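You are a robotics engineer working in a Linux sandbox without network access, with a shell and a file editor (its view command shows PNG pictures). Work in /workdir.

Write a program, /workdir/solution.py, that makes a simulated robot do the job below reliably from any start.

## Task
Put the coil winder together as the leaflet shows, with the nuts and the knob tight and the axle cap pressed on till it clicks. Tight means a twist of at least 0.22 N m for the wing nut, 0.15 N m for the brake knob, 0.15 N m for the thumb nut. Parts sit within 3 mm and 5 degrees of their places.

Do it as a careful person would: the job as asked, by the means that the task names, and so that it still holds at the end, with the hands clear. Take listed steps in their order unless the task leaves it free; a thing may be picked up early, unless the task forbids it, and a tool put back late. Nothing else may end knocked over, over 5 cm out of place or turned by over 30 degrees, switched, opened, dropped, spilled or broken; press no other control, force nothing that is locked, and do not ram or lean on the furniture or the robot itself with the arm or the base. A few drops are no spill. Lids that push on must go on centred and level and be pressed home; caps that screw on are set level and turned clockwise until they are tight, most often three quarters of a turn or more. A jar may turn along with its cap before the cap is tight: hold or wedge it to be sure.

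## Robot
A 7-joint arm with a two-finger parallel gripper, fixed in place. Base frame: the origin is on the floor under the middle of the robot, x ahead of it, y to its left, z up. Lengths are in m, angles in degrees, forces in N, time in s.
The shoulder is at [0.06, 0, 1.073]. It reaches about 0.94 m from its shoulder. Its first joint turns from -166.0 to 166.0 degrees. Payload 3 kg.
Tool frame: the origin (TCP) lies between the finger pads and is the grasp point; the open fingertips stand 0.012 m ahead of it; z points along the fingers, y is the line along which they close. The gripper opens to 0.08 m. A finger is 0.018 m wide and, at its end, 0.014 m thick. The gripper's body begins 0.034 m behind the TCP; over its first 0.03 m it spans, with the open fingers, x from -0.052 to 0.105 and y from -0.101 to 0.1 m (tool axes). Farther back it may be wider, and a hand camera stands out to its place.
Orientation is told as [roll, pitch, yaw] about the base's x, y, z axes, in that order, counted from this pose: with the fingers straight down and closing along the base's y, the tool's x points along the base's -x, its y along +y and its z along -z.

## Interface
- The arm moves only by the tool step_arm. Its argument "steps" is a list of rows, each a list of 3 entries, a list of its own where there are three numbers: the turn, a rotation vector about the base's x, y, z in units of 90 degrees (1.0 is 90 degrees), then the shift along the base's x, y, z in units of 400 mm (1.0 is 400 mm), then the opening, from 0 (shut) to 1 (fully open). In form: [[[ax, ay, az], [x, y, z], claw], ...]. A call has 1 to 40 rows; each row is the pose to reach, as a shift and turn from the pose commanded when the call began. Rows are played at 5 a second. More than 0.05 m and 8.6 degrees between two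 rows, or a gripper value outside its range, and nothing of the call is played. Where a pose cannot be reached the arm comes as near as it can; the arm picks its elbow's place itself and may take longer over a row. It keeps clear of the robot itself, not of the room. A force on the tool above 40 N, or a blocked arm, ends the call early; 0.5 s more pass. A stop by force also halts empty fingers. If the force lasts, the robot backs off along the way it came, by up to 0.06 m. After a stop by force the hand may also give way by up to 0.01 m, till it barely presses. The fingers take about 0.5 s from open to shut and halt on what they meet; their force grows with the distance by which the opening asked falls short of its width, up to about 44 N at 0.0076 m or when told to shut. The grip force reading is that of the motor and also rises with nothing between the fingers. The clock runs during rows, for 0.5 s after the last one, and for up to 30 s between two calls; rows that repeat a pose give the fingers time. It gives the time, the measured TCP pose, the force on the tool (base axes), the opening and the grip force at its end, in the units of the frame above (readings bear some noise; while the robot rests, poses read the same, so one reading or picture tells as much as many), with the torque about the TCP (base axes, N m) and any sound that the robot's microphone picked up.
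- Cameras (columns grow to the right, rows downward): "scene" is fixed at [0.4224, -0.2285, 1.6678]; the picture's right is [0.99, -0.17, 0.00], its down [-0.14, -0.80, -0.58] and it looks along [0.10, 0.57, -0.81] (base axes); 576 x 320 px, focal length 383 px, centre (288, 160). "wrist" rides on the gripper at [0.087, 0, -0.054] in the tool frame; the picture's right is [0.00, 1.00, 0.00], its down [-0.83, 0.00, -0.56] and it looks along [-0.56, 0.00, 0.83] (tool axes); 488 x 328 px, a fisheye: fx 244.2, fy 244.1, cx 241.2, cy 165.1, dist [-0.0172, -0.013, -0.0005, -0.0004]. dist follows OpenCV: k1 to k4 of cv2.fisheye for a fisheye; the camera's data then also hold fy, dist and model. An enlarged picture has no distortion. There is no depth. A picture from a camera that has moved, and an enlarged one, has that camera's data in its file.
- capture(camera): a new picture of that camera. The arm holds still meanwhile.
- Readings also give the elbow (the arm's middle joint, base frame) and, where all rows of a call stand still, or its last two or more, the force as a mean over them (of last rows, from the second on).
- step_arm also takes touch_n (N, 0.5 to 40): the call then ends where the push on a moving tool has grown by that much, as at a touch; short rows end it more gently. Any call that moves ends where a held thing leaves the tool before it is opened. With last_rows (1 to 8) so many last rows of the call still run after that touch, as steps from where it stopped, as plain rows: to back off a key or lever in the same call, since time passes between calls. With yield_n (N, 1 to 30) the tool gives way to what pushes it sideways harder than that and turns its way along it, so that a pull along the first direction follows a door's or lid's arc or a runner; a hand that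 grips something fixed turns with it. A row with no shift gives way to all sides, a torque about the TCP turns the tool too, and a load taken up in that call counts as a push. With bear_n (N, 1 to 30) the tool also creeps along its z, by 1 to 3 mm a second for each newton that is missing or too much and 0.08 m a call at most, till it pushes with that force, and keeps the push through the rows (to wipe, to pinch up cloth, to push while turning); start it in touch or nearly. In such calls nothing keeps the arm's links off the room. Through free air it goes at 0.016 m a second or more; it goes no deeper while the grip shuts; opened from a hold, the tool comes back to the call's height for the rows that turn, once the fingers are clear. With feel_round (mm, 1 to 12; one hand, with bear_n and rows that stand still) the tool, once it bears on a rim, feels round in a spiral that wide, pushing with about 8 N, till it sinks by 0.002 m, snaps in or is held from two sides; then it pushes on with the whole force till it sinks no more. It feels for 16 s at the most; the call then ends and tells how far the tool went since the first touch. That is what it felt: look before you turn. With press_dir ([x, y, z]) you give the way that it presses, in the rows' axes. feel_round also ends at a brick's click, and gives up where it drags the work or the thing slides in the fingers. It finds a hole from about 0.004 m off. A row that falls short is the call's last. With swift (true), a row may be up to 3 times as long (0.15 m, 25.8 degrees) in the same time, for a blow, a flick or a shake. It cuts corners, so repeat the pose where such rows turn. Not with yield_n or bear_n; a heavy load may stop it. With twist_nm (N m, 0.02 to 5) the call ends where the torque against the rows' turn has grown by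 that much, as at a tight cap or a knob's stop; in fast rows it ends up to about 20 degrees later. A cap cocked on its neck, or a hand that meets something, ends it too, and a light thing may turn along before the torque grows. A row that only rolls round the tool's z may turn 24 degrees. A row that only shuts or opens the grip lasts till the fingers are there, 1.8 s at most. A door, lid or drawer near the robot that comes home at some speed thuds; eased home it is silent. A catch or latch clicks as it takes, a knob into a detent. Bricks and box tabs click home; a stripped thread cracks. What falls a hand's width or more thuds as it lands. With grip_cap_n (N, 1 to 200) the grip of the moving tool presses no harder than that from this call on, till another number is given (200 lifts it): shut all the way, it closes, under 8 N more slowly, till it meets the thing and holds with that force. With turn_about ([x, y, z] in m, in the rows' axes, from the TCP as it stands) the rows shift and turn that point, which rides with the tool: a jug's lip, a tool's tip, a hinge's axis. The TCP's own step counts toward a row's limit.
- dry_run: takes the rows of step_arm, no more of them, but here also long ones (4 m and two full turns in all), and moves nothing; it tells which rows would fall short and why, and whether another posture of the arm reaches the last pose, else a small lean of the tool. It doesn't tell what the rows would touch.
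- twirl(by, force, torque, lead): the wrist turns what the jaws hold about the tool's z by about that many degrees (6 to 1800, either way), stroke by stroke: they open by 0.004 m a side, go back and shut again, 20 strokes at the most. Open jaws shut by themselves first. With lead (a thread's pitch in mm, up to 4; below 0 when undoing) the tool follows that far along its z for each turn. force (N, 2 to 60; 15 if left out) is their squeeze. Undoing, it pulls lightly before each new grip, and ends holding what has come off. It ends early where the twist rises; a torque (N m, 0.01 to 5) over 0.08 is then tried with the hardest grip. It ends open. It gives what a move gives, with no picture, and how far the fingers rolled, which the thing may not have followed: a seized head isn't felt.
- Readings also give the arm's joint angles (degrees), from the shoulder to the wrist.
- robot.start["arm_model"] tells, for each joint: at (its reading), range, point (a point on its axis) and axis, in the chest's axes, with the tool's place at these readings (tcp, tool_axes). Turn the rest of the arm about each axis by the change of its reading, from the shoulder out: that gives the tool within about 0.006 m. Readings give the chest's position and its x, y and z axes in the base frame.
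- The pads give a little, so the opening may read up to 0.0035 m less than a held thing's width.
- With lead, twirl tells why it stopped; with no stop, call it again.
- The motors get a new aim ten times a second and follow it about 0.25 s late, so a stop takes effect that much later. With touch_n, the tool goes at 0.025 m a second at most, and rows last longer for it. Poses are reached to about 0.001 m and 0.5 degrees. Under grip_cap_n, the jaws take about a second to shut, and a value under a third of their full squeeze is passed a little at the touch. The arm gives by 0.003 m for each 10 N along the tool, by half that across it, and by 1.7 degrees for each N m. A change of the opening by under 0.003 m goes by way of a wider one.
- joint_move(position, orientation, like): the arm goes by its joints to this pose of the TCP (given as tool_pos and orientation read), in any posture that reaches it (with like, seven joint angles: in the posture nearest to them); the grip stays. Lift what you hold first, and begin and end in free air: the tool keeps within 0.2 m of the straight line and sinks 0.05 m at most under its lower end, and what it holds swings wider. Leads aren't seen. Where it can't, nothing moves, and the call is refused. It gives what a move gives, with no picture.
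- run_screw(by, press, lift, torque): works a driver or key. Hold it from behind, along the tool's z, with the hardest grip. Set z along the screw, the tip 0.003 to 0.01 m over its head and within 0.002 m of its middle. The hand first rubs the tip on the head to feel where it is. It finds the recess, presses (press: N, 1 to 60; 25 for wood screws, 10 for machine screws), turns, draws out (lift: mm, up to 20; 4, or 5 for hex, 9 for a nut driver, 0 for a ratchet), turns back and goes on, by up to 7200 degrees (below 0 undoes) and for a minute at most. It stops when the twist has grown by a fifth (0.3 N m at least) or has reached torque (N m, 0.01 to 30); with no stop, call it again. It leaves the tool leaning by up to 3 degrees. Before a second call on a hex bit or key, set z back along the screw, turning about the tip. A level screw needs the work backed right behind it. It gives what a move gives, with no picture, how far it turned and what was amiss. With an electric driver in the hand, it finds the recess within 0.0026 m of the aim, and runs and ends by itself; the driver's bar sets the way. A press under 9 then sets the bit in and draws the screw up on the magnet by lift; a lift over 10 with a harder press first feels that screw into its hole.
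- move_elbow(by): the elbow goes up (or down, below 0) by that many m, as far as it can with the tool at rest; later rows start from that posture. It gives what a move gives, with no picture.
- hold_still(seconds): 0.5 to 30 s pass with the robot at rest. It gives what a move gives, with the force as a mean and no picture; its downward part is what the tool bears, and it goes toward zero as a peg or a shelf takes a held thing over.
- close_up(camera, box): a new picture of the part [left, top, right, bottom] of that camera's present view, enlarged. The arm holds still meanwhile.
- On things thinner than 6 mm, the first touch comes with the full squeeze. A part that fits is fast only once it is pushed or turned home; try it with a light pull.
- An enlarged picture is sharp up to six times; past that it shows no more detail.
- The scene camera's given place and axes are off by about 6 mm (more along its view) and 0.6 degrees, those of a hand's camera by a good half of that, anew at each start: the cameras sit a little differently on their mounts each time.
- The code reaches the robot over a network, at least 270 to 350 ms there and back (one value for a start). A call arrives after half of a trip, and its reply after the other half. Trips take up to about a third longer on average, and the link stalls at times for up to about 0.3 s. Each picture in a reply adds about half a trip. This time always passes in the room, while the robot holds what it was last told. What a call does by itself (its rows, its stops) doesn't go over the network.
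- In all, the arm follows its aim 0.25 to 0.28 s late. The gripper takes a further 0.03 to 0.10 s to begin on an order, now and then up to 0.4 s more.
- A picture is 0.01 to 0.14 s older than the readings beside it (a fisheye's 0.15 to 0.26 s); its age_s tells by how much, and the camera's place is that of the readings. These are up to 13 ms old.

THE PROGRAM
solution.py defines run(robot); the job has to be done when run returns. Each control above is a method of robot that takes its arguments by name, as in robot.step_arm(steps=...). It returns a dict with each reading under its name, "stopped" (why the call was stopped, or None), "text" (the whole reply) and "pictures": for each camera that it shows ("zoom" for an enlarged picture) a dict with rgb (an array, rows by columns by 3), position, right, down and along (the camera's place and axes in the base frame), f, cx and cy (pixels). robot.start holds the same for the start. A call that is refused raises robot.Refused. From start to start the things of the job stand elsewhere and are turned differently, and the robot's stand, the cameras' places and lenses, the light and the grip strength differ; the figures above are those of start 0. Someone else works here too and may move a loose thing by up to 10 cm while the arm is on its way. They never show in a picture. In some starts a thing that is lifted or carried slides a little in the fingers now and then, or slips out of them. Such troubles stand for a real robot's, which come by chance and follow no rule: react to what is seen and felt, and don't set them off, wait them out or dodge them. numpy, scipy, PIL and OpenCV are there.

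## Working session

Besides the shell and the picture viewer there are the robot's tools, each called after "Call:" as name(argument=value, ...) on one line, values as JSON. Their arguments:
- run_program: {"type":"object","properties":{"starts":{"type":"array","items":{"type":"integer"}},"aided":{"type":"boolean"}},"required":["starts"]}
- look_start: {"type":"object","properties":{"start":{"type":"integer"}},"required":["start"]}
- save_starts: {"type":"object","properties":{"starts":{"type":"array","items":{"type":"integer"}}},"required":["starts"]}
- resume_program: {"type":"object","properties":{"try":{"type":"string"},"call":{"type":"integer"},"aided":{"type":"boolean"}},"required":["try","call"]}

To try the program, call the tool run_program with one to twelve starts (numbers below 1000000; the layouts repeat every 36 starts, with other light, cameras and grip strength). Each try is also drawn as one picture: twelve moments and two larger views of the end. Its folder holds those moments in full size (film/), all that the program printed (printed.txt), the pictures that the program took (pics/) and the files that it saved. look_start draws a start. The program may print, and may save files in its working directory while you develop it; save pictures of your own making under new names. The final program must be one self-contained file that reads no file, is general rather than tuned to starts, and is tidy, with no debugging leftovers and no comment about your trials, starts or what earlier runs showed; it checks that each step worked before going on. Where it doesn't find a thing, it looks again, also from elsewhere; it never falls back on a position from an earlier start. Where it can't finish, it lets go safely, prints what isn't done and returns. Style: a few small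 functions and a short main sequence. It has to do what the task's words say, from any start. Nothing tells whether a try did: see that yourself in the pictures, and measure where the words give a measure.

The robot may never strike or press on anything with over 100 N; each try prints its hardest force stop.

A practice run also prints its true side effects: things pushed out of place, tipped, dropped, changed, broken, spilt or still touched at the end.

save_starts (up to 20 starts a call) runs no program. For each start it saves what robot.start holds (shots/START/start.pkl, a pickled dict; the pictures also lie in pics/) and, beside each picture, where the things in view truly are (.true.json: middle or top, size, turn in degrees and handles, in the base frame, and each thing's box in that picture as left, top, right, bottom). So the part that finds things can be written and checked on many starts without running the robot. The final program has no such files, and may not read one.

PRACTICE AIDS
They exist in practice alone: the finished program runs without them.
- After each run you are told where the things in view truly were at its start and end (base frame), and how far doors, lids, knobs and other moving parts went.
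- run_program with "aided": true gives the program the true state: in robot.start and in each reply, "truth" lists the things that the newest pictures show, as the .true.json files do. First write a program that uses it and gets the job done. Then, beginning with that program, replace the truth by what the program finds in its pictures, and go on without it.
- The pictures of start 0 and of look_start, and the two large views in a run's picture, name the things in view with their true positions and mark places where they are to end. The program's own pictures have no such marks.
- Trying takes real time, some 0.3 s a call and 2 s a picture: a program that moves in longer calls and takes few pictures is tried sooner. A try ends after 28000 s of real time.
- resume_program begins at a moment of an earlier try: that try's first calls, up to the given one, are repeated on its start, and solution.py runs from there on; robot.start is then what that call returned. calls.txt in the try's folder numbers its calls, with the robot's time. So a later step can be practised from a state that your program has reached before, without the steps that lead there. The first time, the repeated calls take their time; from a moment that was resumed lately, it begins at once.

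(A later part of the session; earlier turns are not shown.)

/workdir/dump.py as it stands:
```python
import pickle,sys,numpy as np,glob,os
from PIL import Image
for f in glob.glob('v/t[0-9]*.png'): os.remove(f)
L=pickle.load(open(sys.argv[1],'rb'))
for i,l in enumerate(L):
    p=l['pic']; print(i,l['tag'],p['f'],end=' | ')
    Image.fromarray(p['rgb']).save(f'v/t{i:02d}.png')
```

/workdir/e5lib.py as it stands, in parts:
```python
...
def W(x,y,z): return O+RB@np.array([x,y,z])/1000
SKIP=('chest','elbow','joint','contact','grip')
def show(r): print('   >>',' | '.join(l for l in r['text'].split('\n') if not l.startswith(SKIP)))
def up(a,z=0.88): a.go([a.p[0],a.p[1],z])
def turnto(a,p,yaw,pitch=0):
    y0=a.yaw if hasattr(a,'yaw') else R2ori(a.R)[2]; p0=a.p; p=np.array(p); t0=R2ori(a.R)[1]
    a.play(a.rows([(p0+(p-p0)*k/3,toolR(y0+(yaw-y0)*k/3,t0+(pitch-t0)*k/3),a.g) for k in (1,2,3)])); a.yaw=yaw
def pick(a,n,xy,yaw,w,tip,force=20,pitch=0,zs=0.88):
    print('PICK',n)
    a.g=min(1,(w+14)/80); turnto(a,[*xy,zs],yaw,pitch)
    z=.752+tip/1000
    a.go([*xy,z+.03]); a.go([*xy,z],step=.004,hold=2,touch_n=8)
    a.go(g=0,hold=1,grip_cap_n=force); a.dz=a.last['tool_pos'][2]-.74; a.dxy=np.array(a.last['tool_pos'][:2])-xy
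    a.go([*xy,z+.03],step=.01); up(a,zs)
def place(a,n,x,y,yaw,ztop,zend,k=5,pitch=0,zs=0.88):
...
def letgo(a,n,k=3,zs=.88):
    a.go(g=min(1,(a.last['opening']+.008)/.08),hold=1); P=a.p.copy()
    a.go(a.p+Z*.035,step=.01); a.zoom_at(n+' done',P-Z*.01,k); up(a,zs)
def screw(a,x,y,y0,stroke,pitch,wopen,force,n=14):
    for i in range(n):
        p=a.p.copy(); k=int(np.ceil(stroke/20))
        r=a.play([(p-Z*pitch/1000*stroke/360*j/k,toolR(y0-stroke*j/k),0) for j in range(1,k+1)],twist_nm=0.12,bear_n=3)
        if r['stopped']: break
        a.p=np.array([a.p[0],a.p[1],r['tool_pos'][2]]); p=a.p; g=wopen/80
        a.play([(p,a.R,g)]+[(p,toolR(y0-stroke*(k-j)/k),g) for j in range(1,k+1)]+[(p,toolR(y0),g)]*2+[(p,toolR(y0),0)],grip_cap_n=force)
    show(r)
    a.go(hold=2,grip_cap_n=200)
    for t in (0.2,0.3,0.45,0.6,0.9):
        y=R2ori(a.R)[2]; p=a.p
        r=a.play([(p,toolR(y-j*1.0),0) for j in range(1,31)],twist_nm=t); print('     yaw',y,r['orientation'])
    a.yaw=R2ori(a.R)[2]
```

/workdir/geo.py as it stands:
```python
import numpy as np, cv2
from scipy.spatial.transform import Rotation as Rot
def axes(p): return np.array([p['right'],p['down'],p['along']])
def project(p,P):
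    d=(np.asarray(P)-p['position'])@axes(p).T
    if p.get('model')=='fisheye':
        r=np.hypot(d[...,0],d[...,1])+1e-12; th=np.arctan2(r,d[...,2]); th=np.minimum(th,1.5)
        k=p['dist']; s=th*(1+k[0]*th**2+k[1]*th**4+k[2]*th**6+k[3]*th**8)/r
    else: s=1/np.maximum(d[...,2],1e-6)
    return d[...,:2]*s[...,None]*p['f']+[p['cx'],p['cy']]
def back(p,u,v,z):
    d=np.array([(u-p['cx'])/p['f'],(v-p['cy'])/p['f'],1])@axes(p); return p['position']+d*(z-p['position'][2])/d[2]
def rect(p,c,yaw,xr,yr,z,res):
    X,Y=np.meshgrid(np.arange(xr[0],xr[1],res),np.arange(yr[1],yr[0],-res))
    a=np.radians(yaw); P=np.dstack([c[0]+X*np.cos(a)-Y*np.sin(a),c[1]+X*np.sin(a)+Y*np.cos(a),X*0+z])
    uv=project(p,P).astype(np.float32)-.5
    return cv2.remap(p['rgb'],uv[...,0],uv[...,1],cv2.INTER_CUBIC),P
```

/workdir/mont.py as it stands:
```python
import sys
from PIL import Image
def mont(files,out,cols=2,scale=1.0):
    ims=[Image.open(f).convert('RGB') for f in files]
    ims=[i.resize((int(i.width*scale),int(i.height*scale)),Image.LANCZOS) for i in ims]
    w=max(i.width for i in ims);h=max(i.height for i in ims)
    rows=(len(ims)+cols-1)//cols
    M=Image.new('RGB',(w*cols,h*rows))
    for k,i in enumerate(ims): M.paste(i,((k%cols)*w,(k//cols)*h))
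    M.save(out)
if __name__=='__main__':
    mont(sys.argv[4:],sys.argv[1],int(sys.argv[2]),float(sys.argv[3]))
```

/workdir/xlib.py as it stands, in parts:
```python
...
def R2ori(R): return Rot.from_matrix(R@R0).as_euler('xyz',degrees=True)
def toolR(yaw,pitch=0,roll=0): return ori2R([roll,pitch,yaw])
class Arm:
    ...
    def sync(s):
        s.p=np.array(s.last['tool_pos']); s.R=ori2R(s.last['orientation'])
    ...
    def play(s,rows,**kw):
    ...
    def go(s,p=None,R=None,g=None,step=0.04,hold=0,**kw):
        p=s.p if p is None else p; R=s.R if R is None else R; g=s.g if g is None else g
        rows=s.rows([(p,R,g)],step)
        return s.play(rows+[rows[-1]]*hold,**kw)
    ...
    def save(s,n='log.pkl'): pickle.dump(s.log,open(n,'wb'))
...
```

```bash
cd /workdir; d=$(ls -d runs/* | tail -1); cp $d/log.pkl data/e7.pkl; cut -c1-300 $d/printed.txt | head -60; python3 dump.py data/e7.pkl;  python3 mont.py v/a.png 5 0.7 v/t*.png
```

```text
PICK thumb
 t=613 ('touch_n', 8) e [-0.5  0.4  1.2] z 14.7 F [0.2, -0.9, -1.0] T -0.02 op 0.0373 0.1 q7 -5.5  []
 t=615 ('grip_cap_n', 20) e [-0.4  0.4  1.3] z 14.8 F [0.4, 0.0, 0.2] T -0.02 op 0.0218 16.6 q7 -5.4  []
PLACE thumb
 t=626 ('touch_n', 5) e [-0.6 -0.5  1.2] z 63.0 F [-0.1, 0.4, -0.3] T -0.02 op 0.0213 21.1 q7 -163.6  []
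 t=629 ('touch_n', 5) e [-0.8  0.   6.9] z 57.7 F [-0.7, -1.8, -0.2] T -0.01 op 0.0213 21.1 q7 -163.5 stopped in row 7: the force on the tool changed by as much a []
   bottom at 42.9 top 44
 t=635 ('bear_n', 8) ('feel_round', 4) e [ 0.3  0.2 -0.5] z 57.2 F [-0.7, -0.2, 0.3] T 0.03 op 0.0213 21.8 q7 -163.8 stopped in row 2: it sank and bears again, or is held from t []
   >> time: 634.9 | tool_pos: [0.5399, 0.4665, 0.7972] | orientation: [-0.1, -0.2, -134.9] | mean force: [-0.56, -0.66, 7.74] | ft_torque: [-0.05, -0.01, 0.03] | opening: 0.0213 | the tool went since the first touch: [0.0003, 0.0003, -0.0005] | stopped in row 2: it sank and bears again, or is held f
 t=636 ('touch_n', 5) e [0.  0.  6.4] z 57.2 F [0.4, -0.7, 0.5] T -0.01 op 0.0213 20.9 q7 -163.8 stopped in row 4: the force on the tool changed by as much a []
   bottom at 42.4
 t=641 ('twist_nm', 0.12) ('bear_n', 3) e [0.4 0.  0.1] z 56.5 F [1.3, -0.4, 2.1] T -0.05 op 0.0213 21.1 q7 85.6  []
 t=646 ('grip_cap_n', 15) e [ 0.4  0.1 -1.3] z 55.2 F [-0.2, -0.9, -0.8] T -0.01 op 0.022 12.5 q7 -161.6  []
 t=651 ('twist_nm', 0.12) ('bear_n', 3) e [ 0.2  0.2 -2. ] z 53.7 F [-0.2, 1.4, 3.7] T -0.03 op 0.0218 13.2 q7 87.3  []
 t=657 ('grip_cap_n', 15) e [ 0.4  0.1 -1. ] z 52.7 F [0.1, 0.5, 0.1] T -0.03 op 0.0222 11.7 q7 -159.6  []
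 t=661 ('twist_nm', 0.12) ('bear_n', 3) e [ 0.4  0.2 -1.4] z 51.5 F [-1.3, -1.9, 5.4] T 0.0 op 0.0222 12.5 q7 89.2  []
 t=667 ('grip_cap_n', 15) e [-0.2 -0.1 -1.3] z 50.2 F [-0.3, 0.0, -0.5] T 0.01 op 0.0214 12.1 q7 -158.3  []
 t=670 ('twist_nm', 0.12) ('bear_n', 3) e [ 0.2  0.3 -0.7] z 50.0 F [0.4, 0.6, 0.9] T -0.01 op 0.0214 12.9 q7 -14.2 stopped in row 9: the torque grew by the amount asked; the c []
   >> time: 670.1 | tool_pos: [0.5401, 0.4668, 0.79] | orientation: [0.0, -0.3, 63.3] | ft_torque: [0.04, 0.05, -0.01] | opening: 0.0214 | stopped in row 9: the torque grew by the amount asked; the commanded pose is now the measured one
 t=672 ('grip_cap_n', 200) e [0.1 0.  0. ] z 50.0 F [1.2, 0.6, 1.1] T 0.01 op 0.0213 42.2 q7 -14.6  []
 t=680 ('twist_nm', 0.2) e [ 0.4  0.1 -0.4] z 49.6 F [0.3, -0.6, 0.4] T -0.02 op 0.0213 42.2 q7 11.9  []
     yaw 63.29999999999998 [0.0, 0.0, 33.6]
 t=686 ('twist_nm', 0.3) e [ 0.4  0.1 -0.4] z 49.6 F [0.2, 0.1, 0.6] T -0.09 op 0.0212 42.4 q7 26.0 stopped in row 18: the torque grew by the amount asked; the  []
     yaw 33.29999999999998 [0.0, 0.0, 17.5]
 t=698 ('twist_nm', 0.45) e [ 0.  -0.2  0. ] z 49.6 F [-0.2, -0.4, 0.1] T 0.06 op 0.0212 42.2 q7 51.7  []
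     yaw 17.5 [0.0, 0.0, -11.9]
 t=705 ('twist_nm', 0.6) e [ 0.  -0.3 -0.1] z 49.5 F [-0.1, 0.8, -2.6] T 0.06 op 0.0213 42.1 q7 78.2  []
     yaw -12.499999999999998 [-0.2, 0.0, -41.9]
 t=712 ('twist_nm', 0.9) e [-0.2 -0.3  0. ] z 49.6 F [-1.9, -1.5, 0.6] T 0.17 op 0.0213 42.3 q7 104.7  []
     yaw -42.5 [0.0, -0.1, -71.9]
PICK wing
 t=725 ('touch_n', 8) e [ 0.6 -0.7  0.3] z 14.3 F [0.4, 0.3, 0.2] T -0.01 op 0.0321 0.1 q7 52.8  []
 t=727 ('grip_cap_n', 20) e [ 0.1 -0.1  0.1] z 14.1 F [-0.6, 0.7, -0.2] T 0.02 op 0.0173 17.9 q7 52.9  []
 t=738 ('touch_n', 4) e [ 0.3 -0.   3.2] z 14.3 F [0.3, 0.5, -0.2] T 0.01 op 0.0173 17.5 q7 -0.7 stopped in row 7: the force on the tool changed by as much a []
PICK wing
 t=748 ('touch_n', 8) e [-1.6 -0.1  0.3] z 14.3 F [-0.3, 0.6, -0.5] T -0.01 op 0.0321 0.1 q7 1.1  []
 t=751 ('grip_cap_n', 20) e [-1.6 -0.1  0.4] z 14.4 F [0.6, -0.3, 0.6] T 0.03 op 0.0177 16.6 q7 1.1  []
PLACE wing
 t=760 ('touch_n', 5) e [-0.7 -0.3  0.8] z 99.4 F [0.0, 0.5, -0.5] T 0.01 op 0.0177 16.4 q7 -69.5  []
 t=762 ('touch_n', 5) e [ 0.1  0.4 11. ] z 95.4 F [0.5, 0.3, -0.6] T 0.0 op 0.0176 16.6 q7 -69.4 stopped in row 6: the force on the tool changed by as much a []
   bottom at 81.0 top 81.2
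 t=771 ('bear_n', 8) ('feel_round', 4) e [ 0.  -0.5 -2.1] z 93.3 F [-0.1, 2.2, -1.6] T -0.03 op 0.0177 17.1 q7 -67.9 stopped in row 2: it sank and bears again, or is held from t []
   >> time: 771.0 | tool_pos: [0.428, 0.5475, 0.8333] | orientation: [-0.5, 0.4, 134.2] | mean force: [-0.36, 0.75, 7.45] | ft_torque: [0.01, 0.0, -0.03] | opening: 0.0177 | the tool went since the first touch: [0.0002, -0.0003, -0.0022] | stopped in row 2: it sank and bears again, or is held from t
 t=773 ('touch_n', 5) e [0.  0.  8.9] z 93.3 F [-0.7, 0.1, 0.2] T -0.03 op 0.0177 17.1 q7 -67.9 stopped in row 4: the force on the tool changed by as much a []
   bottom at 78.9
 t=776 ('twist_nm', 0.12) ('bear_n', 3) e [-0.5  0.6 -0.3] z 92.4 F [1.1, 2.5, 1.8] T -0.01 op 0.017 21.2 q7 92.9  []
 t=782 ('grip_cap_n', 25) e [-0.6  0.7 -0.2] z 92.2 F [1.3, 3.2, 0.5] T -0.05 op 0.017 25.8 q7 -68.0  []
 t=785 ('twist_nm', 0.12) ('bear_n', 3) e [ 0.1  0.2 -0.3] z 91.5 F [1.1, -1.1, 2.6] T -0.02 op 0.0169 25.6 q7 93.5  []
 t=790 ('grip_cap_n', 25) e [-0.8  0.8 -2.1] z 89.4 F [0.2, 2.4, 0.2] T 0.02 op 0.0169 21.5 q7 -67.1  []
 t=793 ('twist_nm', 0.12) ('bear_n', 3) e [ 0.1  0.2 -2.2] z 88.7 F [2.4, -1.1, 2.1] T 0.03 op 0.0169 21.7 q7 94.2  []
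 t=798 ('grip_cap_n', 25) e [ 0.3  0.2 -1.7] z 87.0 F [2.7, -0.1, -0.1] T 0.03 op 0.0169 21.6 q7 -66.2  []
 t=801 ('twist_nm', 0.12) ('bear_n', 3) e [-0.6  0.9 -1.8] z 86.3 F [1.1, 2.0, 1.3] T 0.04 op 0.0169 21.7 q7 95.2  []
 t=806 ('grip_cap_n', 25) e [-0.5  0.8 -0.2] z 86.1 F [1.2, 1.9, 2.8] T -0.07 op 0.0169 22.0 q7 -64.9  []
 t=808 ('twist_nm', 0.12) ('bear_n', 3) e [-0.3  0.9  0.4] z 86.1 F [-1.0, 1.7, 0.9] T 0.11 op 0.0169 21.8 q7 -34.4 stopped in row 3: the torque grew by the amount asked; the c []
   >> time: 808.0 | tool_pos: [0.4277, 0.5484, 0.8261] | orientation: [0.0, 0.0, 101.2] | ft_torque: [0.01, 0.02, 0.11] | opening: 0.0169 | stopped in row 3: the torque grew by the amount asked; the commanded pose is now the measured one
 t=810 ('grip_cap_n', 200) e [0. 0. 0.] z 86.1 F [0.3, -0.2, 0.4] T -0.01 op 0.0172 43.8 q7 -34.4  []
 t=818 ('twist_nm', 0.2) e [0.2 0.  0. ] z 86.1 F [-0.1, 0.8, 0.0] T 0.05 op 0.0171 43.9 q7 -16.4 stopped in row 21: the torque grew by the amount asked; the  []
     yaw 101.2 [0.0, 0.0, 81.1]
 t=826 ('twist_nm', 0.3) e [ 0.  -0.1 -0.1] z 86.0 F [0.4, -0.1, 0.1] T -0.18 op 0.0171 44.0 q7 2.0 stopped in row 23: the torque grew by the amount asked; the  []
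     yaw 81.1 [0.0, 0.0, 60.5]
0 thumb 1119.1 | 1 thumb done 674.0 | 2 wing done 680.7 | 3 wing 1116.2 | 4 wing done 671.4 | 
```

View /workdir/v/a.png

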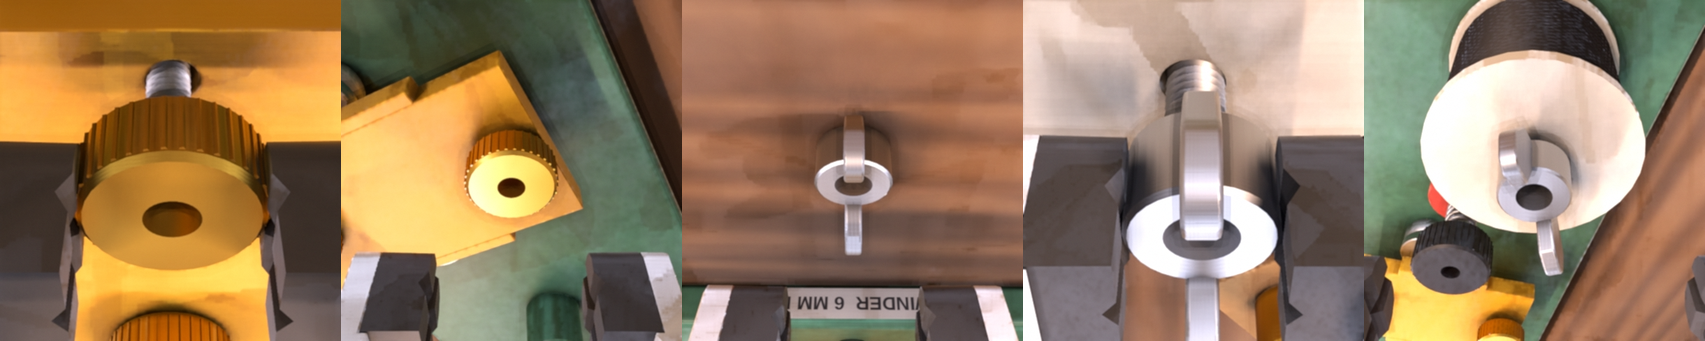

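```bash
cd /workdir; python3 - <<'E'
s=open('e5lib.py').read()
s=s[:s.index('def screw')]+'''
def tru(a,n,P):
    T=a.r.capture(camera='wrist')['truth']
    print('   truth',[(t['centre'],t['yaw'],t['tilt'],t['foot_top_z']) for t in T if n in t['name'] and np.hypot(*(np.array(t['centre'][:2])-P[:2]))<.02])
def screw(a,n_,y0,stroke,pitch,wopen,force,n=14):
    for i in range(n):
        p=a.p.copy(); k=int(np.ceil(stroke/20))
        r=a.play([(p-Z*pitch/1000*stroke/360*j/k,toolR(y0-stroke*j/k),0) for j in range(1,k+1)],twist_nm=0.12)
        if r['stopped']: break
        p=a.p; g=wopen/80
        a.play([(p,a.R,g)]+[(p,toolR(y0-stroke*(k-j)/k),g) for j in range(1,k+1)]+[(p,toolR(y0),g)]*2+[(p,toolR(y0),0)])
    tru(a,n_,a.p)
    for t in (0.15,0.22,0.3,0.3,0.4,0.5,0.7,1.0):
        r=a.r.twirl(by=60,force=20,torque=t,lead=pitch); print(t,end=''); show(r); a.last=r; a.sync(); a.g=r['opening']/.08; tru(a,n_,a.p)
    a.yaw=(R2ori(a.R)[2]+80)%360-80
'''
s=s.replace("'contact','grip')","'contact','grip','mean','ft_','open')")
open('e5lib.py','w').write(s)
E
cat > e7.py <<'E'
def run(robot):
    a=Arm(robot); t0=time.time()
    try:
        up(a,.9)
        r=robot.joint_move(position=list(a.p),orientation=[0,0,45]); show(r); a.R=toolR(45); print(a.last['time'],a.p)
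        pick(a,'thumb',(.304,.521),80,23,2.5,zs=.9); place(a,'thumb',0,34,225,44,36)
        screw(a,'thumb',225,240,1,31,15); letgo(a,'thumb')
        pick(a,'wing',(.396,.747),21,18,3,zs=.9,pitch=-15)
        turnto(a,W(0,-130,160),45,-15); a.go(W(0,-130,10)+Z*a.dz); a.go(W(0,-130,-3)+Z*a.dz,step=.002,touch_n=4); xy=np.array(a.last['tool_pos'][:2]); letgo(a,'wing')
        pick(a,'wing',xy,45,18,3); place(a,'wing',-137,12,180,81.2,70)
        screw(a,'wing',180,180,1.25,52,25); a.go(g=.65);letgo(a,'wing')
    finally: a.save()
    print('##',time.time()-t0)
E
cat xlib.py e5lib.py e7.py > solution.py
```

```text
(no output)
```

Call:
resume_program(try="008_start0", call=204, aided=true)

```text
start 0: the program ran to its end; ended at 1069 s after 122 calls; force stops 0; side effects: none; picture: runs/010_start0/film.png
truly, at the start (base frame, m): cork disc middle [0.769, 0.192, 0.744], turned -3.0 degrees; wire spool middle [0.2, 0.674, 0.765], turned -158.0 degrees; felt pad middle [0.233, 0.772, 0.744], turned 19.0 degrees; felt pad middle [0.427, 0.325, 0.744], turned -138.0 degrees; steel spring middle [0.492, 0.216, 0.75], turned -8.0 degrees; grooved roller middle [0.31, 0.385, 0.746], turned -55.0 degrees; grooved roller middle [0.467, 0.293, 0.746], turned 13.0 degrees; grooved roller middle [0.233, 0.411, 0.746], turned -159.0 degrees; grooved roller middle [0.661, 0.245, 0.746], turned -80.0 degrees; grooved roller middle [0.546, 0.23, 0.746], turned -166.0 degrees; roller cover middle [0.705, 0.053, 0.744], turned 125.0 degrees; hand wheel middle [0.865, 0.356, 0.762], turned -147.0 degrees; winding mandrel middle [0.306, 0.631, 0.81], turned -11.0 degrees; wing nut middle [0.396, 0.747, 0.75], turned 21.0 degrees; brake knob middle [0.356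, 0.426, 0.746], turned -101.0 degrees; thumb nut middle [0.304, 0.521, 0.744], turned -91.0 degrees
truly, at the end (base frame, m): wire spool middle [0.428, 0.548, 0.789], turned 87.0 degrees; felt pad middle [0.464, 0.495, 0.768], turned -13.0 degrees; steel spring middle [0.464, 0.495, 0.782], turned -8.0 degrees; grooved roller middle [0.477, 0.298, 0.746], turned 17.0 degrees; grooved roller middle [0.53, 0.414, 0.762], turned -124.0 degrees; grooved roller middle [0.621, 0.191, 0.746], turned -71.0 degrees; grooved roller middle [0.488, 0.457, 0.762], turned -108.0 degrees; roller cover middle [0.517, 0.443, 0.773], turned 135.0 degrees; hand wheel middle [0.865, 0.356, 0.762], turned -147.0 degrees; winding mandrel middle [0.306, 0.631, 0.81], turned -11.0 degrees; wing nut middle [0.428, 0.548, 0.824], turned -2.0 degrees; brake knob middle [0.464, 0.495, 0.801], turned -38.0 degrees; thumb nut middle [0.54, 0.467, 0.782], turned 152.0 degrees; thumb nut middle [0.492, 0.419, 0.782], turned 95.0 degrees; axle cap middle [0.244, 0.581, 0.747], turned 104.0 degrees; wooden block middle [0.306, 0.631, 0.753], turned -11.0 degrees
0, -0.3, 0.0] T -0.01 op 0.017 16.6 q7 55.1  []
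 t=945 ('twist_nm', 0.12) e [ 0.6  0.1 -0.5] z 89.9 F [-0.1, 0.0, 0.8] T -0.08 op 0.0171 16.8 q7 55.4  []
 t=954 ('twist_nm', 0.12) e [-1.3  0.  -0.7] z 89.1 F [-2.3, 0.5, 0.0] T 0.01 op 0.0171 17.2 q7 54.9  []
 t=962 ('twist_nm', 0.12) e [-0.5  0.2 -0.4] z 88.7 F [-2.7, 1.2, 1.0] T 0.18 op 0.0171 17.1 q7 22.4 stopped in row 9: the torque grew by the amount asked; the c []
   truth [([0.428, 0.548, 0.824], 55.0, 0, [0.814, 0.834])]
0.15   >> time: 974.7 | tool_pos: [0.427, 0.5481, 0.8286] | orientation: [0.0, -0.1, 7.4] | fingers rolled: 21.0 | strokes: 2 | stopped: the twist at the wrist rose to the torque asked for
   truth [([0.428, 0.548, 0.824], 40.0, 0, [0.814, 0.834])]
0.22   >> time: 987.2 | tool_pos: [0.4273, 0.5481, 0.8286] | orientation: [0.0, 0.1, -1.5] | fingers rolled: 1.0 | strokes: 2 | stopped: the twist at the wrist rose to the torque asked for
   truth [([0.428, 0.548, 0.824], 32.0, 0, [0.814, 0.834])]
0.3   >> time: 1000.0 | tool_pos: [0.4278, 0.5482, 0.8286] | orientation: [0.1, 0.1, -9.3] | fingers rolled: 1.0 | strokes: 2 | stopped: the twist at the wrist rose to the torque asked for
   truth [([0.428, 0.548, 0.824], 25.0, 0, [0.814, 0.834])]
0.3   >> time: 1012.5 | tool_pos: [0.4277, 0.5482, 0.8285] | orientation: [-0.1, 0.0, -16.1] | fingers rolled: 1.0 | strokes: 2 | stopped: the twist at the wrist rose to the torque asked for
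   truth [([0.428, 0.548, 0.824], 20.0, 0, [0.814, 0.834])]
0.4   >> time: 1024.7 | tool_pos: [0.427, 0.5481, 0.8286] | orientation: [0.1, 0.1, -21.3] | fingers rolled: 1.0 | strokes: 2 | stopped: the twist at the wrist rose to the torque asked for
   truth [([0.428, 0.548, 0.824], 15.0, 0, [0.814, 0.834])]
0.5   >> time: 1036.9 | tool_pos: [0.4275, 0.5482, 0.8284] | orientation: [0.2, 0.1, -26.8] | fingers rolled: 1.0 | strokes: 2 | stopped: the twist at the wrist rose to the torque asked for
   truth [([0.428, 0.548, 0.824], 11.0, 0, [0.814, 0.834])]
0.7   >> time: 1049.8 | tool_pos: [0.4277, 0.548, 0.8285] | orientation: [0.1, 0.0, -32.5] | fingers rolled: 6.0 | strokes: 2 | stopped: the twist at the wrist rose to the torque asked for
   truth [([0.428, 0.548, 0.824], 5.0, 0, [0.814, 0.834])]
1.0   >> time: 1062.1 | tool_pos: [0.4276, 0.5481, 0.8285] | orientation: [0.1, 0.0, -39.7] | fingers rolled: 6.0 | strokes: 2 | stopped: the twist at the wrist rose to the torque asked for
   truth [([0.428, 0.548, 0.824], -2.0, 0, [0.814, 0.834])]
## 392.3427903652191
```

```bash
cd /workdir; d=$(ls -d runs/* | tail -1); cp $d/log.pkl data/e7.pkl; cut -c1-250 $d/printed.txt | grep -v -e touch_n -e grip_cap -e feel_round | head -48
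```

```text
   >> time: 607.6 | tool_pos: [0.4282, 0.5478, 0.9004] | orientation: [0.0, -0.1, 44.9]
606.5 [0.4283 0.5477 0.9   ]
PICK thumb
PLACE thumb
   bottom at 43.6 top 44
   >> time: 636.5 | tool_pos: [0.5403, 0.4666, 0.7984] | orientation: [0.0, 0.2, -135.3] | the tool went since the first touch: [-0.0001, 0.0, 0.0] | stopped in row 2: it sank and bears again, or is held from two sides; the commanded pose is now the 
   bottom at 43.6
 t=641 ('twist_nm', 0.12) e [0.  0.1 0.1] z 57.8 F [-3.7, -1.7, -0.2] T -0.02 op 0.0211 20.0 q7 49.0  []
 t=650 ('twist_nm', 0.12) e [ 0.3  0.2 -0.4] z 56.7 F [1.4, -0.2, 0.8] T -0.01 op 0.0217 17.6 q7 48.9  []
 t=658 ('twist_nm', 0.12) e [ 0.3  0.  -0.3] z 56.1 F [0.5, 0.7, -0.5] T 0.01 op 0.0217 17.1 q7 49.6  []
 t=666 ('twist_nm', 0.12) e [-0.2 -0.2 -1.1] z 54.6 F [1.5, 4.9, -0.1] T -0.02 op 0.0217 17.5 q7 49.7  []
 t=675 ('twist_nm', 0.12) e [-0.4  0.1 -0.3] z 54.8 F [-1.1, 0.1, 2.7] T -0.02 op 0.0217 16.7 q7 50.0  []
 t=684 ('twist_nm', 0.12) e [-0.2  0.1 -0.6] z 53.8 F [0.2, 0.7, -0.8] T 0.02 op 0.0217 17.6 q7 49.8  []
 t=692 ('twist_nm', 0.12) e [ 0.1  0.  -0.6] z 53.1 F [-2.0, 0.8, 0.6] T 0.0 op 0.0217 17.7 q7 49.9  []
 t=700 ('twist_nm', 0.12) e [ 0.2  0.  -0.8] z 52.3 F [-0.6, 0.6, 0.2] T 0.0 op 0.0217 17.9 q7 49.6  []
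 t=708 ('twist_nm', 0.12) e [ 0.1  0.3 -0.6] z 51.8 F [-0.7, 1.1, 0.0] T 0.04 op 0.0217 18.0 q7 -37.2 stopped in row 9: the torque grew by the amount asked; the c []
   truth [([0.54, 0.467, 0.782], 159.0, 0, [0.777, 0.786])]
0.15   >> time: 719.3 | tool_pos: [0.5404, 0.4671, 0.7919] | orientation: [0.1, 0.4, 78.5] | fingers rolled: 1.0 | strokes: 2 | stopped: the twist at the wrist rose to the torque asked for
   truth [([0.54, 0.467, 0.782], 155.0, 0, [0.777, 0.786])]
0.22   >> time: 736.0 | tool_pos: [0.5405, 0.4664, 0.7918] | orientation: [-0.3, 0.2, 15.3] | fingers rolled: 60.0 | strokes: 3
   truth [([0.54, 0.467, 0.782], 154.0, 0, [0.777, 0.786])]
0.3   >> time: 744.1 | tool_pos: [0.5401, 0.4662, 0.792] | orientation: [-0.5, 0.0, -44.7] | fingers rolled: 60.0 | strokes: 1
   truth [([0.54, 0.467, 0.782], 153.0, 0, [0.777, 0.786])]
0.3   >> time: 758.9 | tool_pos: [0.5406, 0.4662, 0.7922] | orientation: [-0.2, -0.3, -43.3] | fingers rolled: 60.0 | strokes: 2
   truth [([0.54, 0.467, 0.782], 153.0, 0, [0.777, 0.786])]
0.4   >> time: 773.2 | tool_pos: [0.5394, 0.4669, 0.7922] | orientation: [-0.3, 0.0, -42.1] | fingers rolled: 60.0 | strokes: 2
   truth [([0.54, 0.467, 0.782], 153.0, 0, [0.777, 0.786])]
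0.5   >> time: 787.4 | tool_pos: [0.5404, 0.4666, 0.7919] | orientation: [-0.4, 0.0, -41.0] | fingers rolled: 60.0 | strokes: 2
   truth [([0.54, 0.467, 0.782], 153.0, 0, [0.777, 0.786])]
0.7   >> time: 801.3 | tool_pos: [0.5405, 0.4665, 0.792] | orientation: [-0.1, 0.2, -39.6] | fingers rolled: 60.0 | strokes: 2
   truth [([0.54, 0.467, 0.782], 152.0, 0, [0.777, 0.786])]
1.0   >> time: 815.2 | tool_pos: [0.5397, 0.467, 0.7921] | orientation: [-0.1, 0.2, -38.9] | fingers rolled: 60.0 | strokes: 2
   truth [([0.54, 0.467, 0.782], 152.0, 0, [0.777, 0.786])]
PICK wing
PICK wing
PLACE wing
   bottom at 81.4 top 81.2
   >> time: 872.1 | tool_pos: [0.4279, 0.5479, 0.836] | orientation: [0.2, 0.2, 179.4] | the tool went since the first touch: [-0.0001, 0.0, -0.0004] | stopped in row 2: it sank and bears again, or is held from two sides; the commanded pose is now th
   bottom at 81.0
 t=876 ('twist_nm', 0.12) e [-0.3 -0.1 -0.3] z 95.1 F [-3.0, -0.5, 0.3] T -0.01 op 0.0174 17.1 q7 54.8  []
 t=885 ('twist_nm', 0.12) e [-0.5  0.1 -0.1] z 94.6 F [-1.0, 1.2, -0.2] T -0.05 op 0.0174 17.1 q7 55.7  []
 t=894 ('twist_nm', 0.12) e [-0.1  0.  -0.7] z 93.4 F [0.7, 2.3, 0.0] T -0.04 op 0.0173 18.0 q7 54.9  []
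 t=903 ('twist_nm', 0.12) e [0.3 0.1 0.4] z 93.9 F [-0.1, -0.5, 0.1] T -0.02 op 0.0173 17.4 q7 55.3  []
 t=911 ('twist_nm', 0.12) e [-0.1 -0.1 -0.1] z 92.8 F [0.2, 0.6, -0.2] T 0.0 op 0.0171 16.8 q7 55.0  []
 t=920 ('twist_nm', 0.12) e [ 0.2  0.  -0.3] z 92.0 F [1.1, 3.2, 0.0] T -0.01 op 0.0171 17.4 q7 55.5  []
 t=928 ('twist_nm', 0.12) e [ 0.   0.  -0.2] z 91.4 F [0.7, 3.3, 0.0] T 0.0 op 0.0171 17.4 q7 55.1  []
 t=936 ('twist_nm', 0.12) e [-0.1  0.   0.1] z 91.1 F [-1.0, -0.3, 0.0] T -0.01 op 0.017 16.6 q7 55.1  []
 t=945 ('twist_nm', 0.12) e [ 0.6  0.1 -0.5] z 89.9 F [-0.1, 0.0, 0.8] T -0.08 op 0.0171 16.8 q7 55.4  []
```

```bash
cd /workdir; cat > m1.py <<'E'
import pickle
from geo import *
from PIL import Image
CA=np.array([[0,1,0],[-.8258,0,-.564],[-.564,0,.8258]])
def cal(p,h=np.array([-7.64,-1.49,6.3])/1000,r=np.radians([-0.188,-0.413,-0.145])):
    p=dict(p); A=axes(p); p['position']=p['position']+h@CA.T@A; p['right'],p['down'],p['along']=Rot.from_rotvec(r).as_matrix()@A; return p
if __name__=='__main__':
  L=pickle.load(open('data/e2.pkl','rb'))
  out=[]
  for i,c,yaw,z,s in ((7,(.705,.053),125,8,50),(8,(.865,.356),-147,14,50),(8,(.865,.356),-147,44,50),(9,(.306,.631),-11,26,50),(10,(.396,.747),21,10,25),(10,(.396,.747),21,20,25),(13,(.244,.581),0,14,25),(5,(.492,.216),0,20,25)):
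    im,_=rect(cal(L[i]['pic']),c,yaw,(-s/1000,s/1000),(-s/1000,s/1000),.74+z/1000,s/200000); im=np.ascontiguousarray(im[:400,:400])
    for k in range(0,400,40): im[k,::4]=(0,255,255); im[::4,k]=(0,255,255)
    out.append(im)
  Image.fromarray(np.vstack([np.hstack(out[:4]),np.hstack(out[4:])])).save('v/a.png')
E
python3 m1.py
```

```text
(no output)
```

View /workdir/v/a.png

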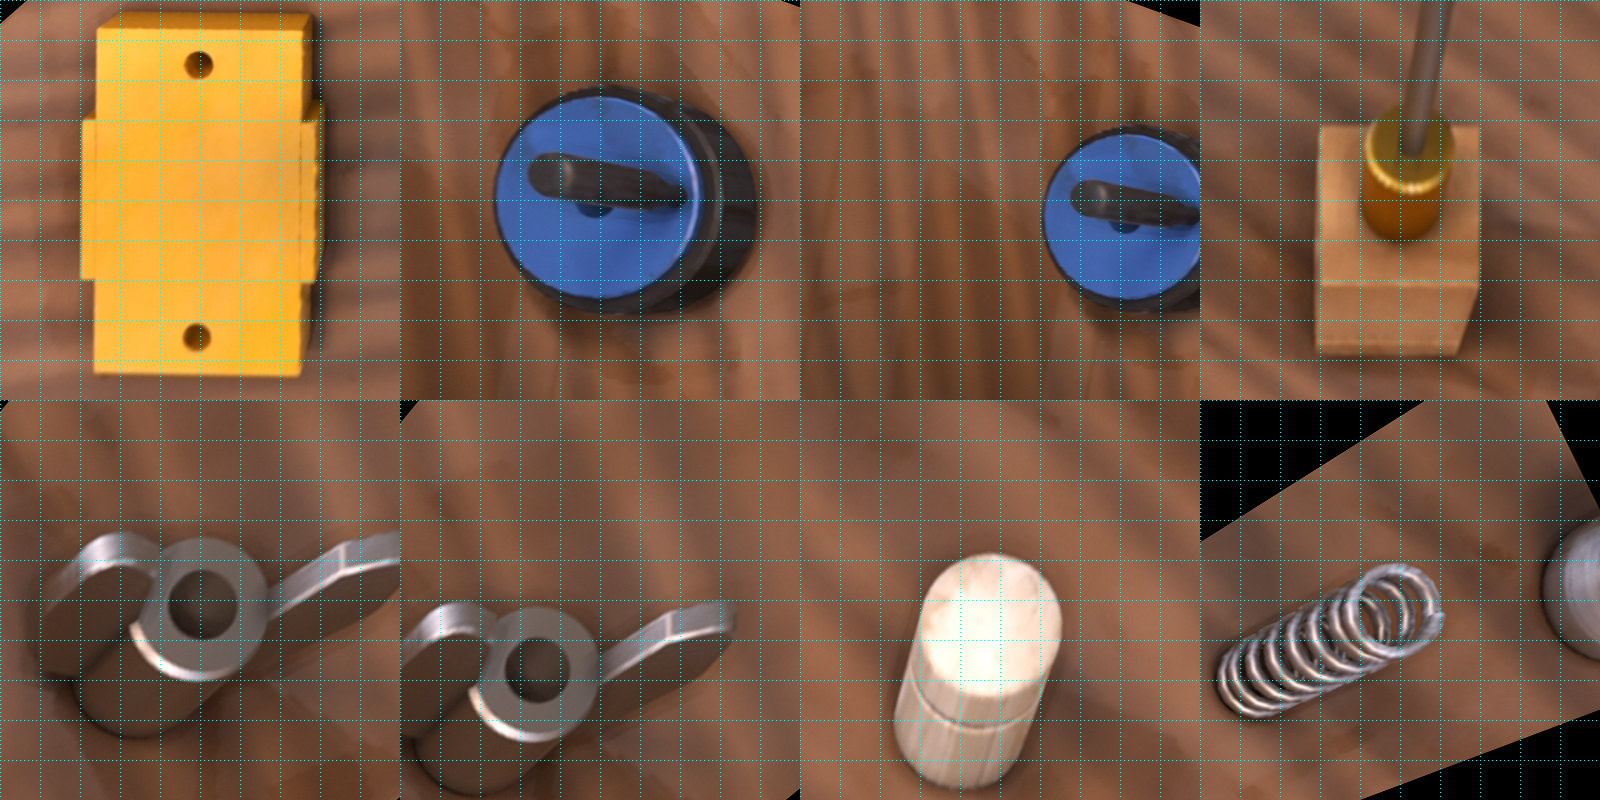

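```bash
cd /workdir; cat > e8.py <<'E'
def run(robot):
    a=Arm(robot); t0=time.time()
    try:
        up(a,.92); a.g=0; a.yaw=45
        # drag a roller by pressing on it
        turnto(a,[.621,.191,.9],199,25); a.go([.621,.191,.78]); a.go([.621,.191,.76],step=.002,touch_n=3)
        a.go(a.p-Z*.0015); a.go(a.p-[.04,.013,0],step=.005,touch_n=15); print(a.p); up(a,.9); tru(a,'roller',a.p)
        pick(a,'wheel',(.8482,.3451),204,10,24,30,zs=.88,pitch=26); print(a.last['joint angles'])
        P=W(130,-150,0); turnto(a,P+Z*.14,204,26); a.go(P+Z*(a.dz+.01)); a.go(P+Z*(a.dz-.003),step=.002,touch_n=4); letgo(a,'wheel',2)
        T=[t for t in robot.capture(camera='wrist')['truth'] if 'wheel' in t['name']][0]; print(T)
        pick(a,'wheel',T['centre'][:2],T['yaw']+180,58,1.5,30); place(a,'wheel',133,24,135,60,30,2,zs=.9); letgo(a,'wheel',2,.9); tru(a,'wheel',a.p)
        up(a,.92);pick(a,'cap',(.244,.581),39,18,3,30,zs=.92); place(a,'cap',133,24,135,60,45,zs=.92); tru(a,'cap',a.p)
        a.go(hold=1,grip_cap_n=200)
        for f in (10,15,20,30):
            r=a.go(a.p-Z*.012,step=.001,touch_n=f); show(r); tru(a,'cap',a.p)
        letgo(a,'cap',zs=.95)
        pick(a,'mandrel',(.306,.631),70,6,108,30,zs=.95); a.dz-=.008
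        place(a,'mandrel',98,4,45,36.3,10,2,zs=1.0); letgo(a,'mandrel',2,zs=.97); tru(a,'mandrel',a.p)
    finally: a.save()
    print('##',time.time()-t0)
E
cat xlib.py e5lib.py e8.py > solution.py
```

```text
(no output)
```

Call:
resume_program(try="008_start0", call=204, aided=true)

```text
start 0: the program ran to its end; ended at 760 s after 80 calls; force stops 0; side effects: none; picture: runs/011_start0/film.png
truly, at the start (base frame, m): cork disc middle [0.769, 0.192, 0.744], turned -3.0 degrees; wire spool middle [0.2, 0.674, 0.765], turned -158.0 degrees; felt pad middle [0.233, 0.772, 0.744], turned 19.0 degrees; felt pad middle [0.427, 0.325, 0.744], turned -138.0 degrees; steel spring middle [0.492, 0.216, 0.75], turned -8.0 degrees; grooved roller middle [0.31, 0.385, 0.746], turned -55.0 degrees; grooved roller middle [0.467, 0.293, 0.746], turned 13.0 degrees; grooved roller middle [0.233, 0.411, 0.746], turned -159.0 degrees; grooved roller middle [0.661, 0.245, 0.746], turned -80.0 degrees; grooved roller middle [0.546, 0.23, 0.746], turned -166.0 degrees; roller cover middle [0.705, 0.053, 0.744], turned 125.0 degrees; hand wheel middle [0.865, 0.356, 0.762], turned -147.0 degrees; winding mandrel middle [0.306, 0.631, 0.81], turned -11.0 degrees; wing nut middle [0.396, 0.747, 0.75], turned 21.0 degrees; brake knob middle [0.356, 0.426, 0.746], turned -101.0 degrees; thumb nut middle [0.304, 0.521, 0.744], turned -91.0 degrees
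truly, at the end (base frame, m): wire spool middle [0.428, 0.548, 0.789], turned 87.0 degrees; felt pad middle [0.464, 0.495, 0.768], turned -13.0 degrees; felt pad middle [0.464, 0.495, 0.76], turned -138.0 degrees; steel spring middle [0.464, 0.495, 0.782], turned -8.0 degrees; grooved roller middle [0.534, 0.439, 0.762], turned -20.0 degrees; grooved roller middle [0.479, 0.296, 0.746], turned 17.0 degrees; grooved roller middle [0.53, 0.414, 0.762], turned -124.0 degrees; grooved roller middle [0.59, 0.181, 0.746], turned -71.0 degrees; grooved roller middle [0.488, 0.457, 0.762], turned -108.0 degrees; roller cover middle [0.517, 0.443, 0.773], turned 135.0 degrees; hand wheel middle [0.627, 0.366, 0.798], turned -45.0 degrees; winding mandrel middle [0.588, 0.376, 0.82], turned -36.0 degrees; wing nut middle [0.396, 0.747, 0.75], turned 21.0 degrees; brake knob middle [0.464, 0.495, 0.801], turned -38.0 degrees; thumb nut middle [0.304, 0.521, 0.744], turned -91.0 degrees; thumb nut middle [0.492, 0.419, 0.782], turned 95.0 degrees
ol changed by as much  []
   bottom at 53.6 top 60
   truth [([0.627, 0.366, 0.801], -161.0, 0, [0.794, 0.809])]
 t=710 ('grip_cap_n', 200) e [0.  0.  0.1] z 69.3 F [0.5, -0.3, 0.5] T 0.01 op 0.0169 44.0 q7 -100.8  []
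 t=712 ('touch_n', 10) e [ 0.4 -0.3 11.1] z 68.3 F [2.0, -0.5, -1.3] T -0.04 op 0.0169 43.8 q7 -100.7 stopped in row 8: the force on the tool changed by as much a ['heard: snap']
   >> time: 712.4 | tool_pos: [0.6271, 0.3656, 0.8083] | orientation: [0.1, 0.2, 135.2] | heard: snap | stopped in row 8: the force on the tool changed by as much as was asked; the commanded pose now lies on the row's line, as far along as the tool got
   truth [([0.627, 0.366, 0.8], -161.0, 0, [0.792, 0.807])]
 t=716 ('touch_n', 15) e [ 0.  0. 12.] z 68.3 F [1.0, -0.3, 0.2] T -0.01 op 0.0169 44.1 q7 -100.7 stopped in row 11: the force on the tool changed by as much  []
   >> time: 715.8 | tool_pos: [0.6271, 0.3656, 0.8083] | orientation: [0.1, 0.2, 135.2] | stopped in row 11: the force on the tool changed by as much as was asked; the commanded pose now lies on the row's line, as far along as the tool got
   truth [([0.627, 0.366, 0.8], -161.0, 0, [0.792, 0.807])]
 t=720 ('touch_n', 20) e [ 0.  -0.1 11.9] z 68.2 F [0.6, -0.7, 0.3] T -0.01 op 0.0169 44.2 q7 -100.6 stopped in row 12: the force on the tool changed by as much  []
   >> time: 719.5 | tool_pos: [0.6271, 0.3655, 0.8082] | orientation: [0.1, 0.2, 135.2] | stopped in row 12: the force on the tool changed by as much as was asked; the commanded pose now lies on the row's line, as far along as the tool got
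   truth [([0.627, 0.366, 0.8], -161.0, 0, [0.792, 0.807])]
 t=723 ('touch_n', 30) e [ 0.   0.1 12. ] z 68.2 F [-5.7, -6.0, 21.5] T 0.0 op 0.0169 43.7 q7 -100.4  []
   >> time: 723.4 | tool_pos: [0.6271, 0.3656, 0.8082] | orientation: [-0.1, 0.3, 135.2]
   truth [([0.627, 0.366, 0.8], -161.0, 0, [0.792, 0.807])]
PICK mandrel
 t=737 ('touch_n', 8) e [-1.1  0.4 -0.9] z 119.1 F [0.5, 0.3, -0.4] T 0.0 op 0.0197 0.1 q7 0.7  []
 t=739 ('grip_cap_n', 30) e [-1.   0.4 -0.9] z 119.1 F [0.2, -0.2, -0.5] T 0.0 op 0.0062 40.3 q7 0.7  []
PLACE mandrel
 t=748 ('touch_n', 5) e [-0.9  0.9 -1. ] z 149.4 F [-0.6, 0.1, -0.2] T -0.01 op 0.0062 40.5 q7 -13.3  []
 t=755 ('touch_n', 5) e [-0.1  0.4  8. ] z 129.1 F [0.2, -0.2, 0.3] T -0.02 op 0.0062 40.5 q7 -13.5 stopped in row 26: the force on the tool changed by as much  []
   bottom at 18.0 top 36.3
   truth [([0.588, 0.376, 0.82], -36.0, 0, [0.758, 0.882])]
## 128.08566522598267
```

```bash
cd /workdir; d=$(ls -d runs/* | tail -1); cp $d/log.pkl data/e8.pkl; cut -c1-250 $d/printed.txt | head -34;  python3 dump.py data/e8.pkl;  python3 mont.py v/a.png 4 0.7 v/t*.png
```

```text
 t=616 ('touch_n', 3) e [0.2 0.8 6.9] z 26.9 F [-0.4, -1.3, 0.2] T -0.01 op 0.0 33.9 q7 -144.6 stopped in row 11: the force on the tool changed by as much  []
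 t=620 ('touch_n', 15) e [-0.8 -1.6  0.4] z 25.8 F [-0.3, -0.9, 2.9] T -0.01 op 0.0 33.7 q7 -144.4  []
[0.5812 0.1788 0.7654]
   truth [([0.59, 0.181, 0.746], -71.0, 0, [0.74, 0.752])]
PICK wheel
 t=629 ('touch_n', 8) e [-0.7 -0.9 -0.4] z 35.6 F [-0.1, -0.1, 0.2] T 0.02 op 0.0242 0.1 q7 -169.3  []
 t=631 ('grip_cap_n', 30) e [-0.7 -0.9 -0.3] z 35.7 F [-0.8, 0.3, -0.1] T -0.05 op 0.0096 27.4 q7 -169.3  []
[10.7, 64.1, 21.9, 57.7, -28.1, 36.4, -168.5]
 t=641 ('touch_n', 4) e [ 0.  -0.7  3. ] z 35.7 F [0.0, 0.9, -0.1] T -0.01 op 0.0096 27.3 q7 -119.7 stopped in row 7: the force on the tool changed by as much a []
{'name': 'hand wheel', 'centre': [0.519, 0.255, 0.762], 'size': [0.058, 0.058, 0.044], 'yaw': -147.0, 'tilt': 0, 'foot_top_z': [0.74, 0.784]}
PICK wheel
 t=656 ('touch_n', 8) e [ 0.2 -0.9 10.8] z 24.3 F [0.0, -0.4, 0.9] T 0.01 op 0.0724 0.1 q7 -15.1 stopped in row 7: the force on the tool changed by as much a []
 t=658 ('grip_cap_n', 30) e [-0.2  0.2  0. ] z 24.3 F [0.4, -0.8, 0.5] T 0.02 op 0.0573 26.2 q7 -14.9  []
PLACE wheel
 t=668 ('touch_n', 5) e [-0.5  2.1  0.8] z 88.1 F [-0.2, -0.7, -0.8] T 0.02 op 0.0573 26.2 q7 -100.5  []
 t=676 ('touch_n', 5) e [0.3 0.1 5.9] z 60.2 F [0.1, -2.4, 1.3] T -0.02 op 0.0573 25.7 q7 -101.3 stopped in row 31: the force on the tool changed by as much  []
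   bottom at 35.9 top 60
   truth [([0.627, 0.366, 0.798], -45.0, 0, [0.776, 0.82])]
PICK cap
 t=690 ('touch_n', 8) e [-1.3  1.1  0.7] z 15.7 F [0.4, -0.5, -0.6] T 0.0 op 0.032 0.0 q7 31.9  []
 t=692 ('grip_cap_n', 30) e [-1.2  1.2  0.6] z 15.6 F [1.0, 1.2, -0.5] T 0.01 op 0.0173 26.7 q7 31.8  []
PLACE cap
 t=704 ('touch_n', 5) e [-1.3  1.1 -0.1] z 78.5 F [-0.5, -0.4, -0.7] T 0.01 op 0.0173 26.4 q7 -100.8  []
 t=708 ('touch_n', 5) e [-0.6  0.7  8.6] z 69.2 F [1.0, -1.5, 0.4] T -0.01 op 0.0173 26.1 q7 -100.8 stopped in row 13: the force on the tool changed by as much  []
   bottom at 53.6 top 60
   truth [([0.627, 0.366, 0.801], -161.0, 0, [0.794, 0.809])]
 t=710 ('grip_cap_n', 200) e [0.  0.  0.1] z 69.3 F [0.5, -0.3, 0.5] T 0.01 op 0.0169 44.0 q7 -100.8  []
 t=712 ('touch_n', 10) e [ 0.4 -0.3 11.1] z 68.3 F [2.0, -0.5, -1.3] T -0.04 op 0.0169 43.8 q7 -100.7 stopped in row 8: the force on the tool changed by as much a ['heard: snap']
   >> time: 712.4 | tool_pos: [0.6271, 0.3656, 0.8083] | orientation: [0.1, 0.2, 135.2] | heard: snap | stopped in row 8: the force on the tool changed by as much as was asked; the commanded pose now lies on the row's line, as far along as the tool g
   truth [([0.627, 0.366, 0.8], -161.0, 0, [0.792, 0.807])]
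 t=716 ('touch_n', 15) e [ 0.  0. 12.] z 68.3 F [1.0, -0.3, 0.2] T -0.01 op 0.0169 44.1 q7 -100.7 stopped in row 11: the force on the tool changed by as much  []
   >> time: 715.8 | tool_pos: [0.6271, 0.3656, 0.8083] | orientation: [0.1, 0.2, 135.2] | stopped in row 11: the force on the tool changed by as much as was asked; the commanded pose now lies on the row's line, as far along as the tool got
   truth [([0.627, 0.366, 0.8], -161.0, 0, [0.792, 0.807])]
 t=720 ('touch_n', 20) e [ 0.  -0.1 11.9] z 68.2 F [0.6, -0.7, 0.3] T -0.01 op 0.0169 44.2 q7 -100.6 stopped in row 12: the force on the tool changed by as much  []
0 wheel done 379.8 | 1 wheel 360.8 | 2 wheel done 407.1 | 3 cap 1105.0 | 4 cap done 669.9 | 5 mandrel 357.4 | 6 mandrel done 405.0 | 
```

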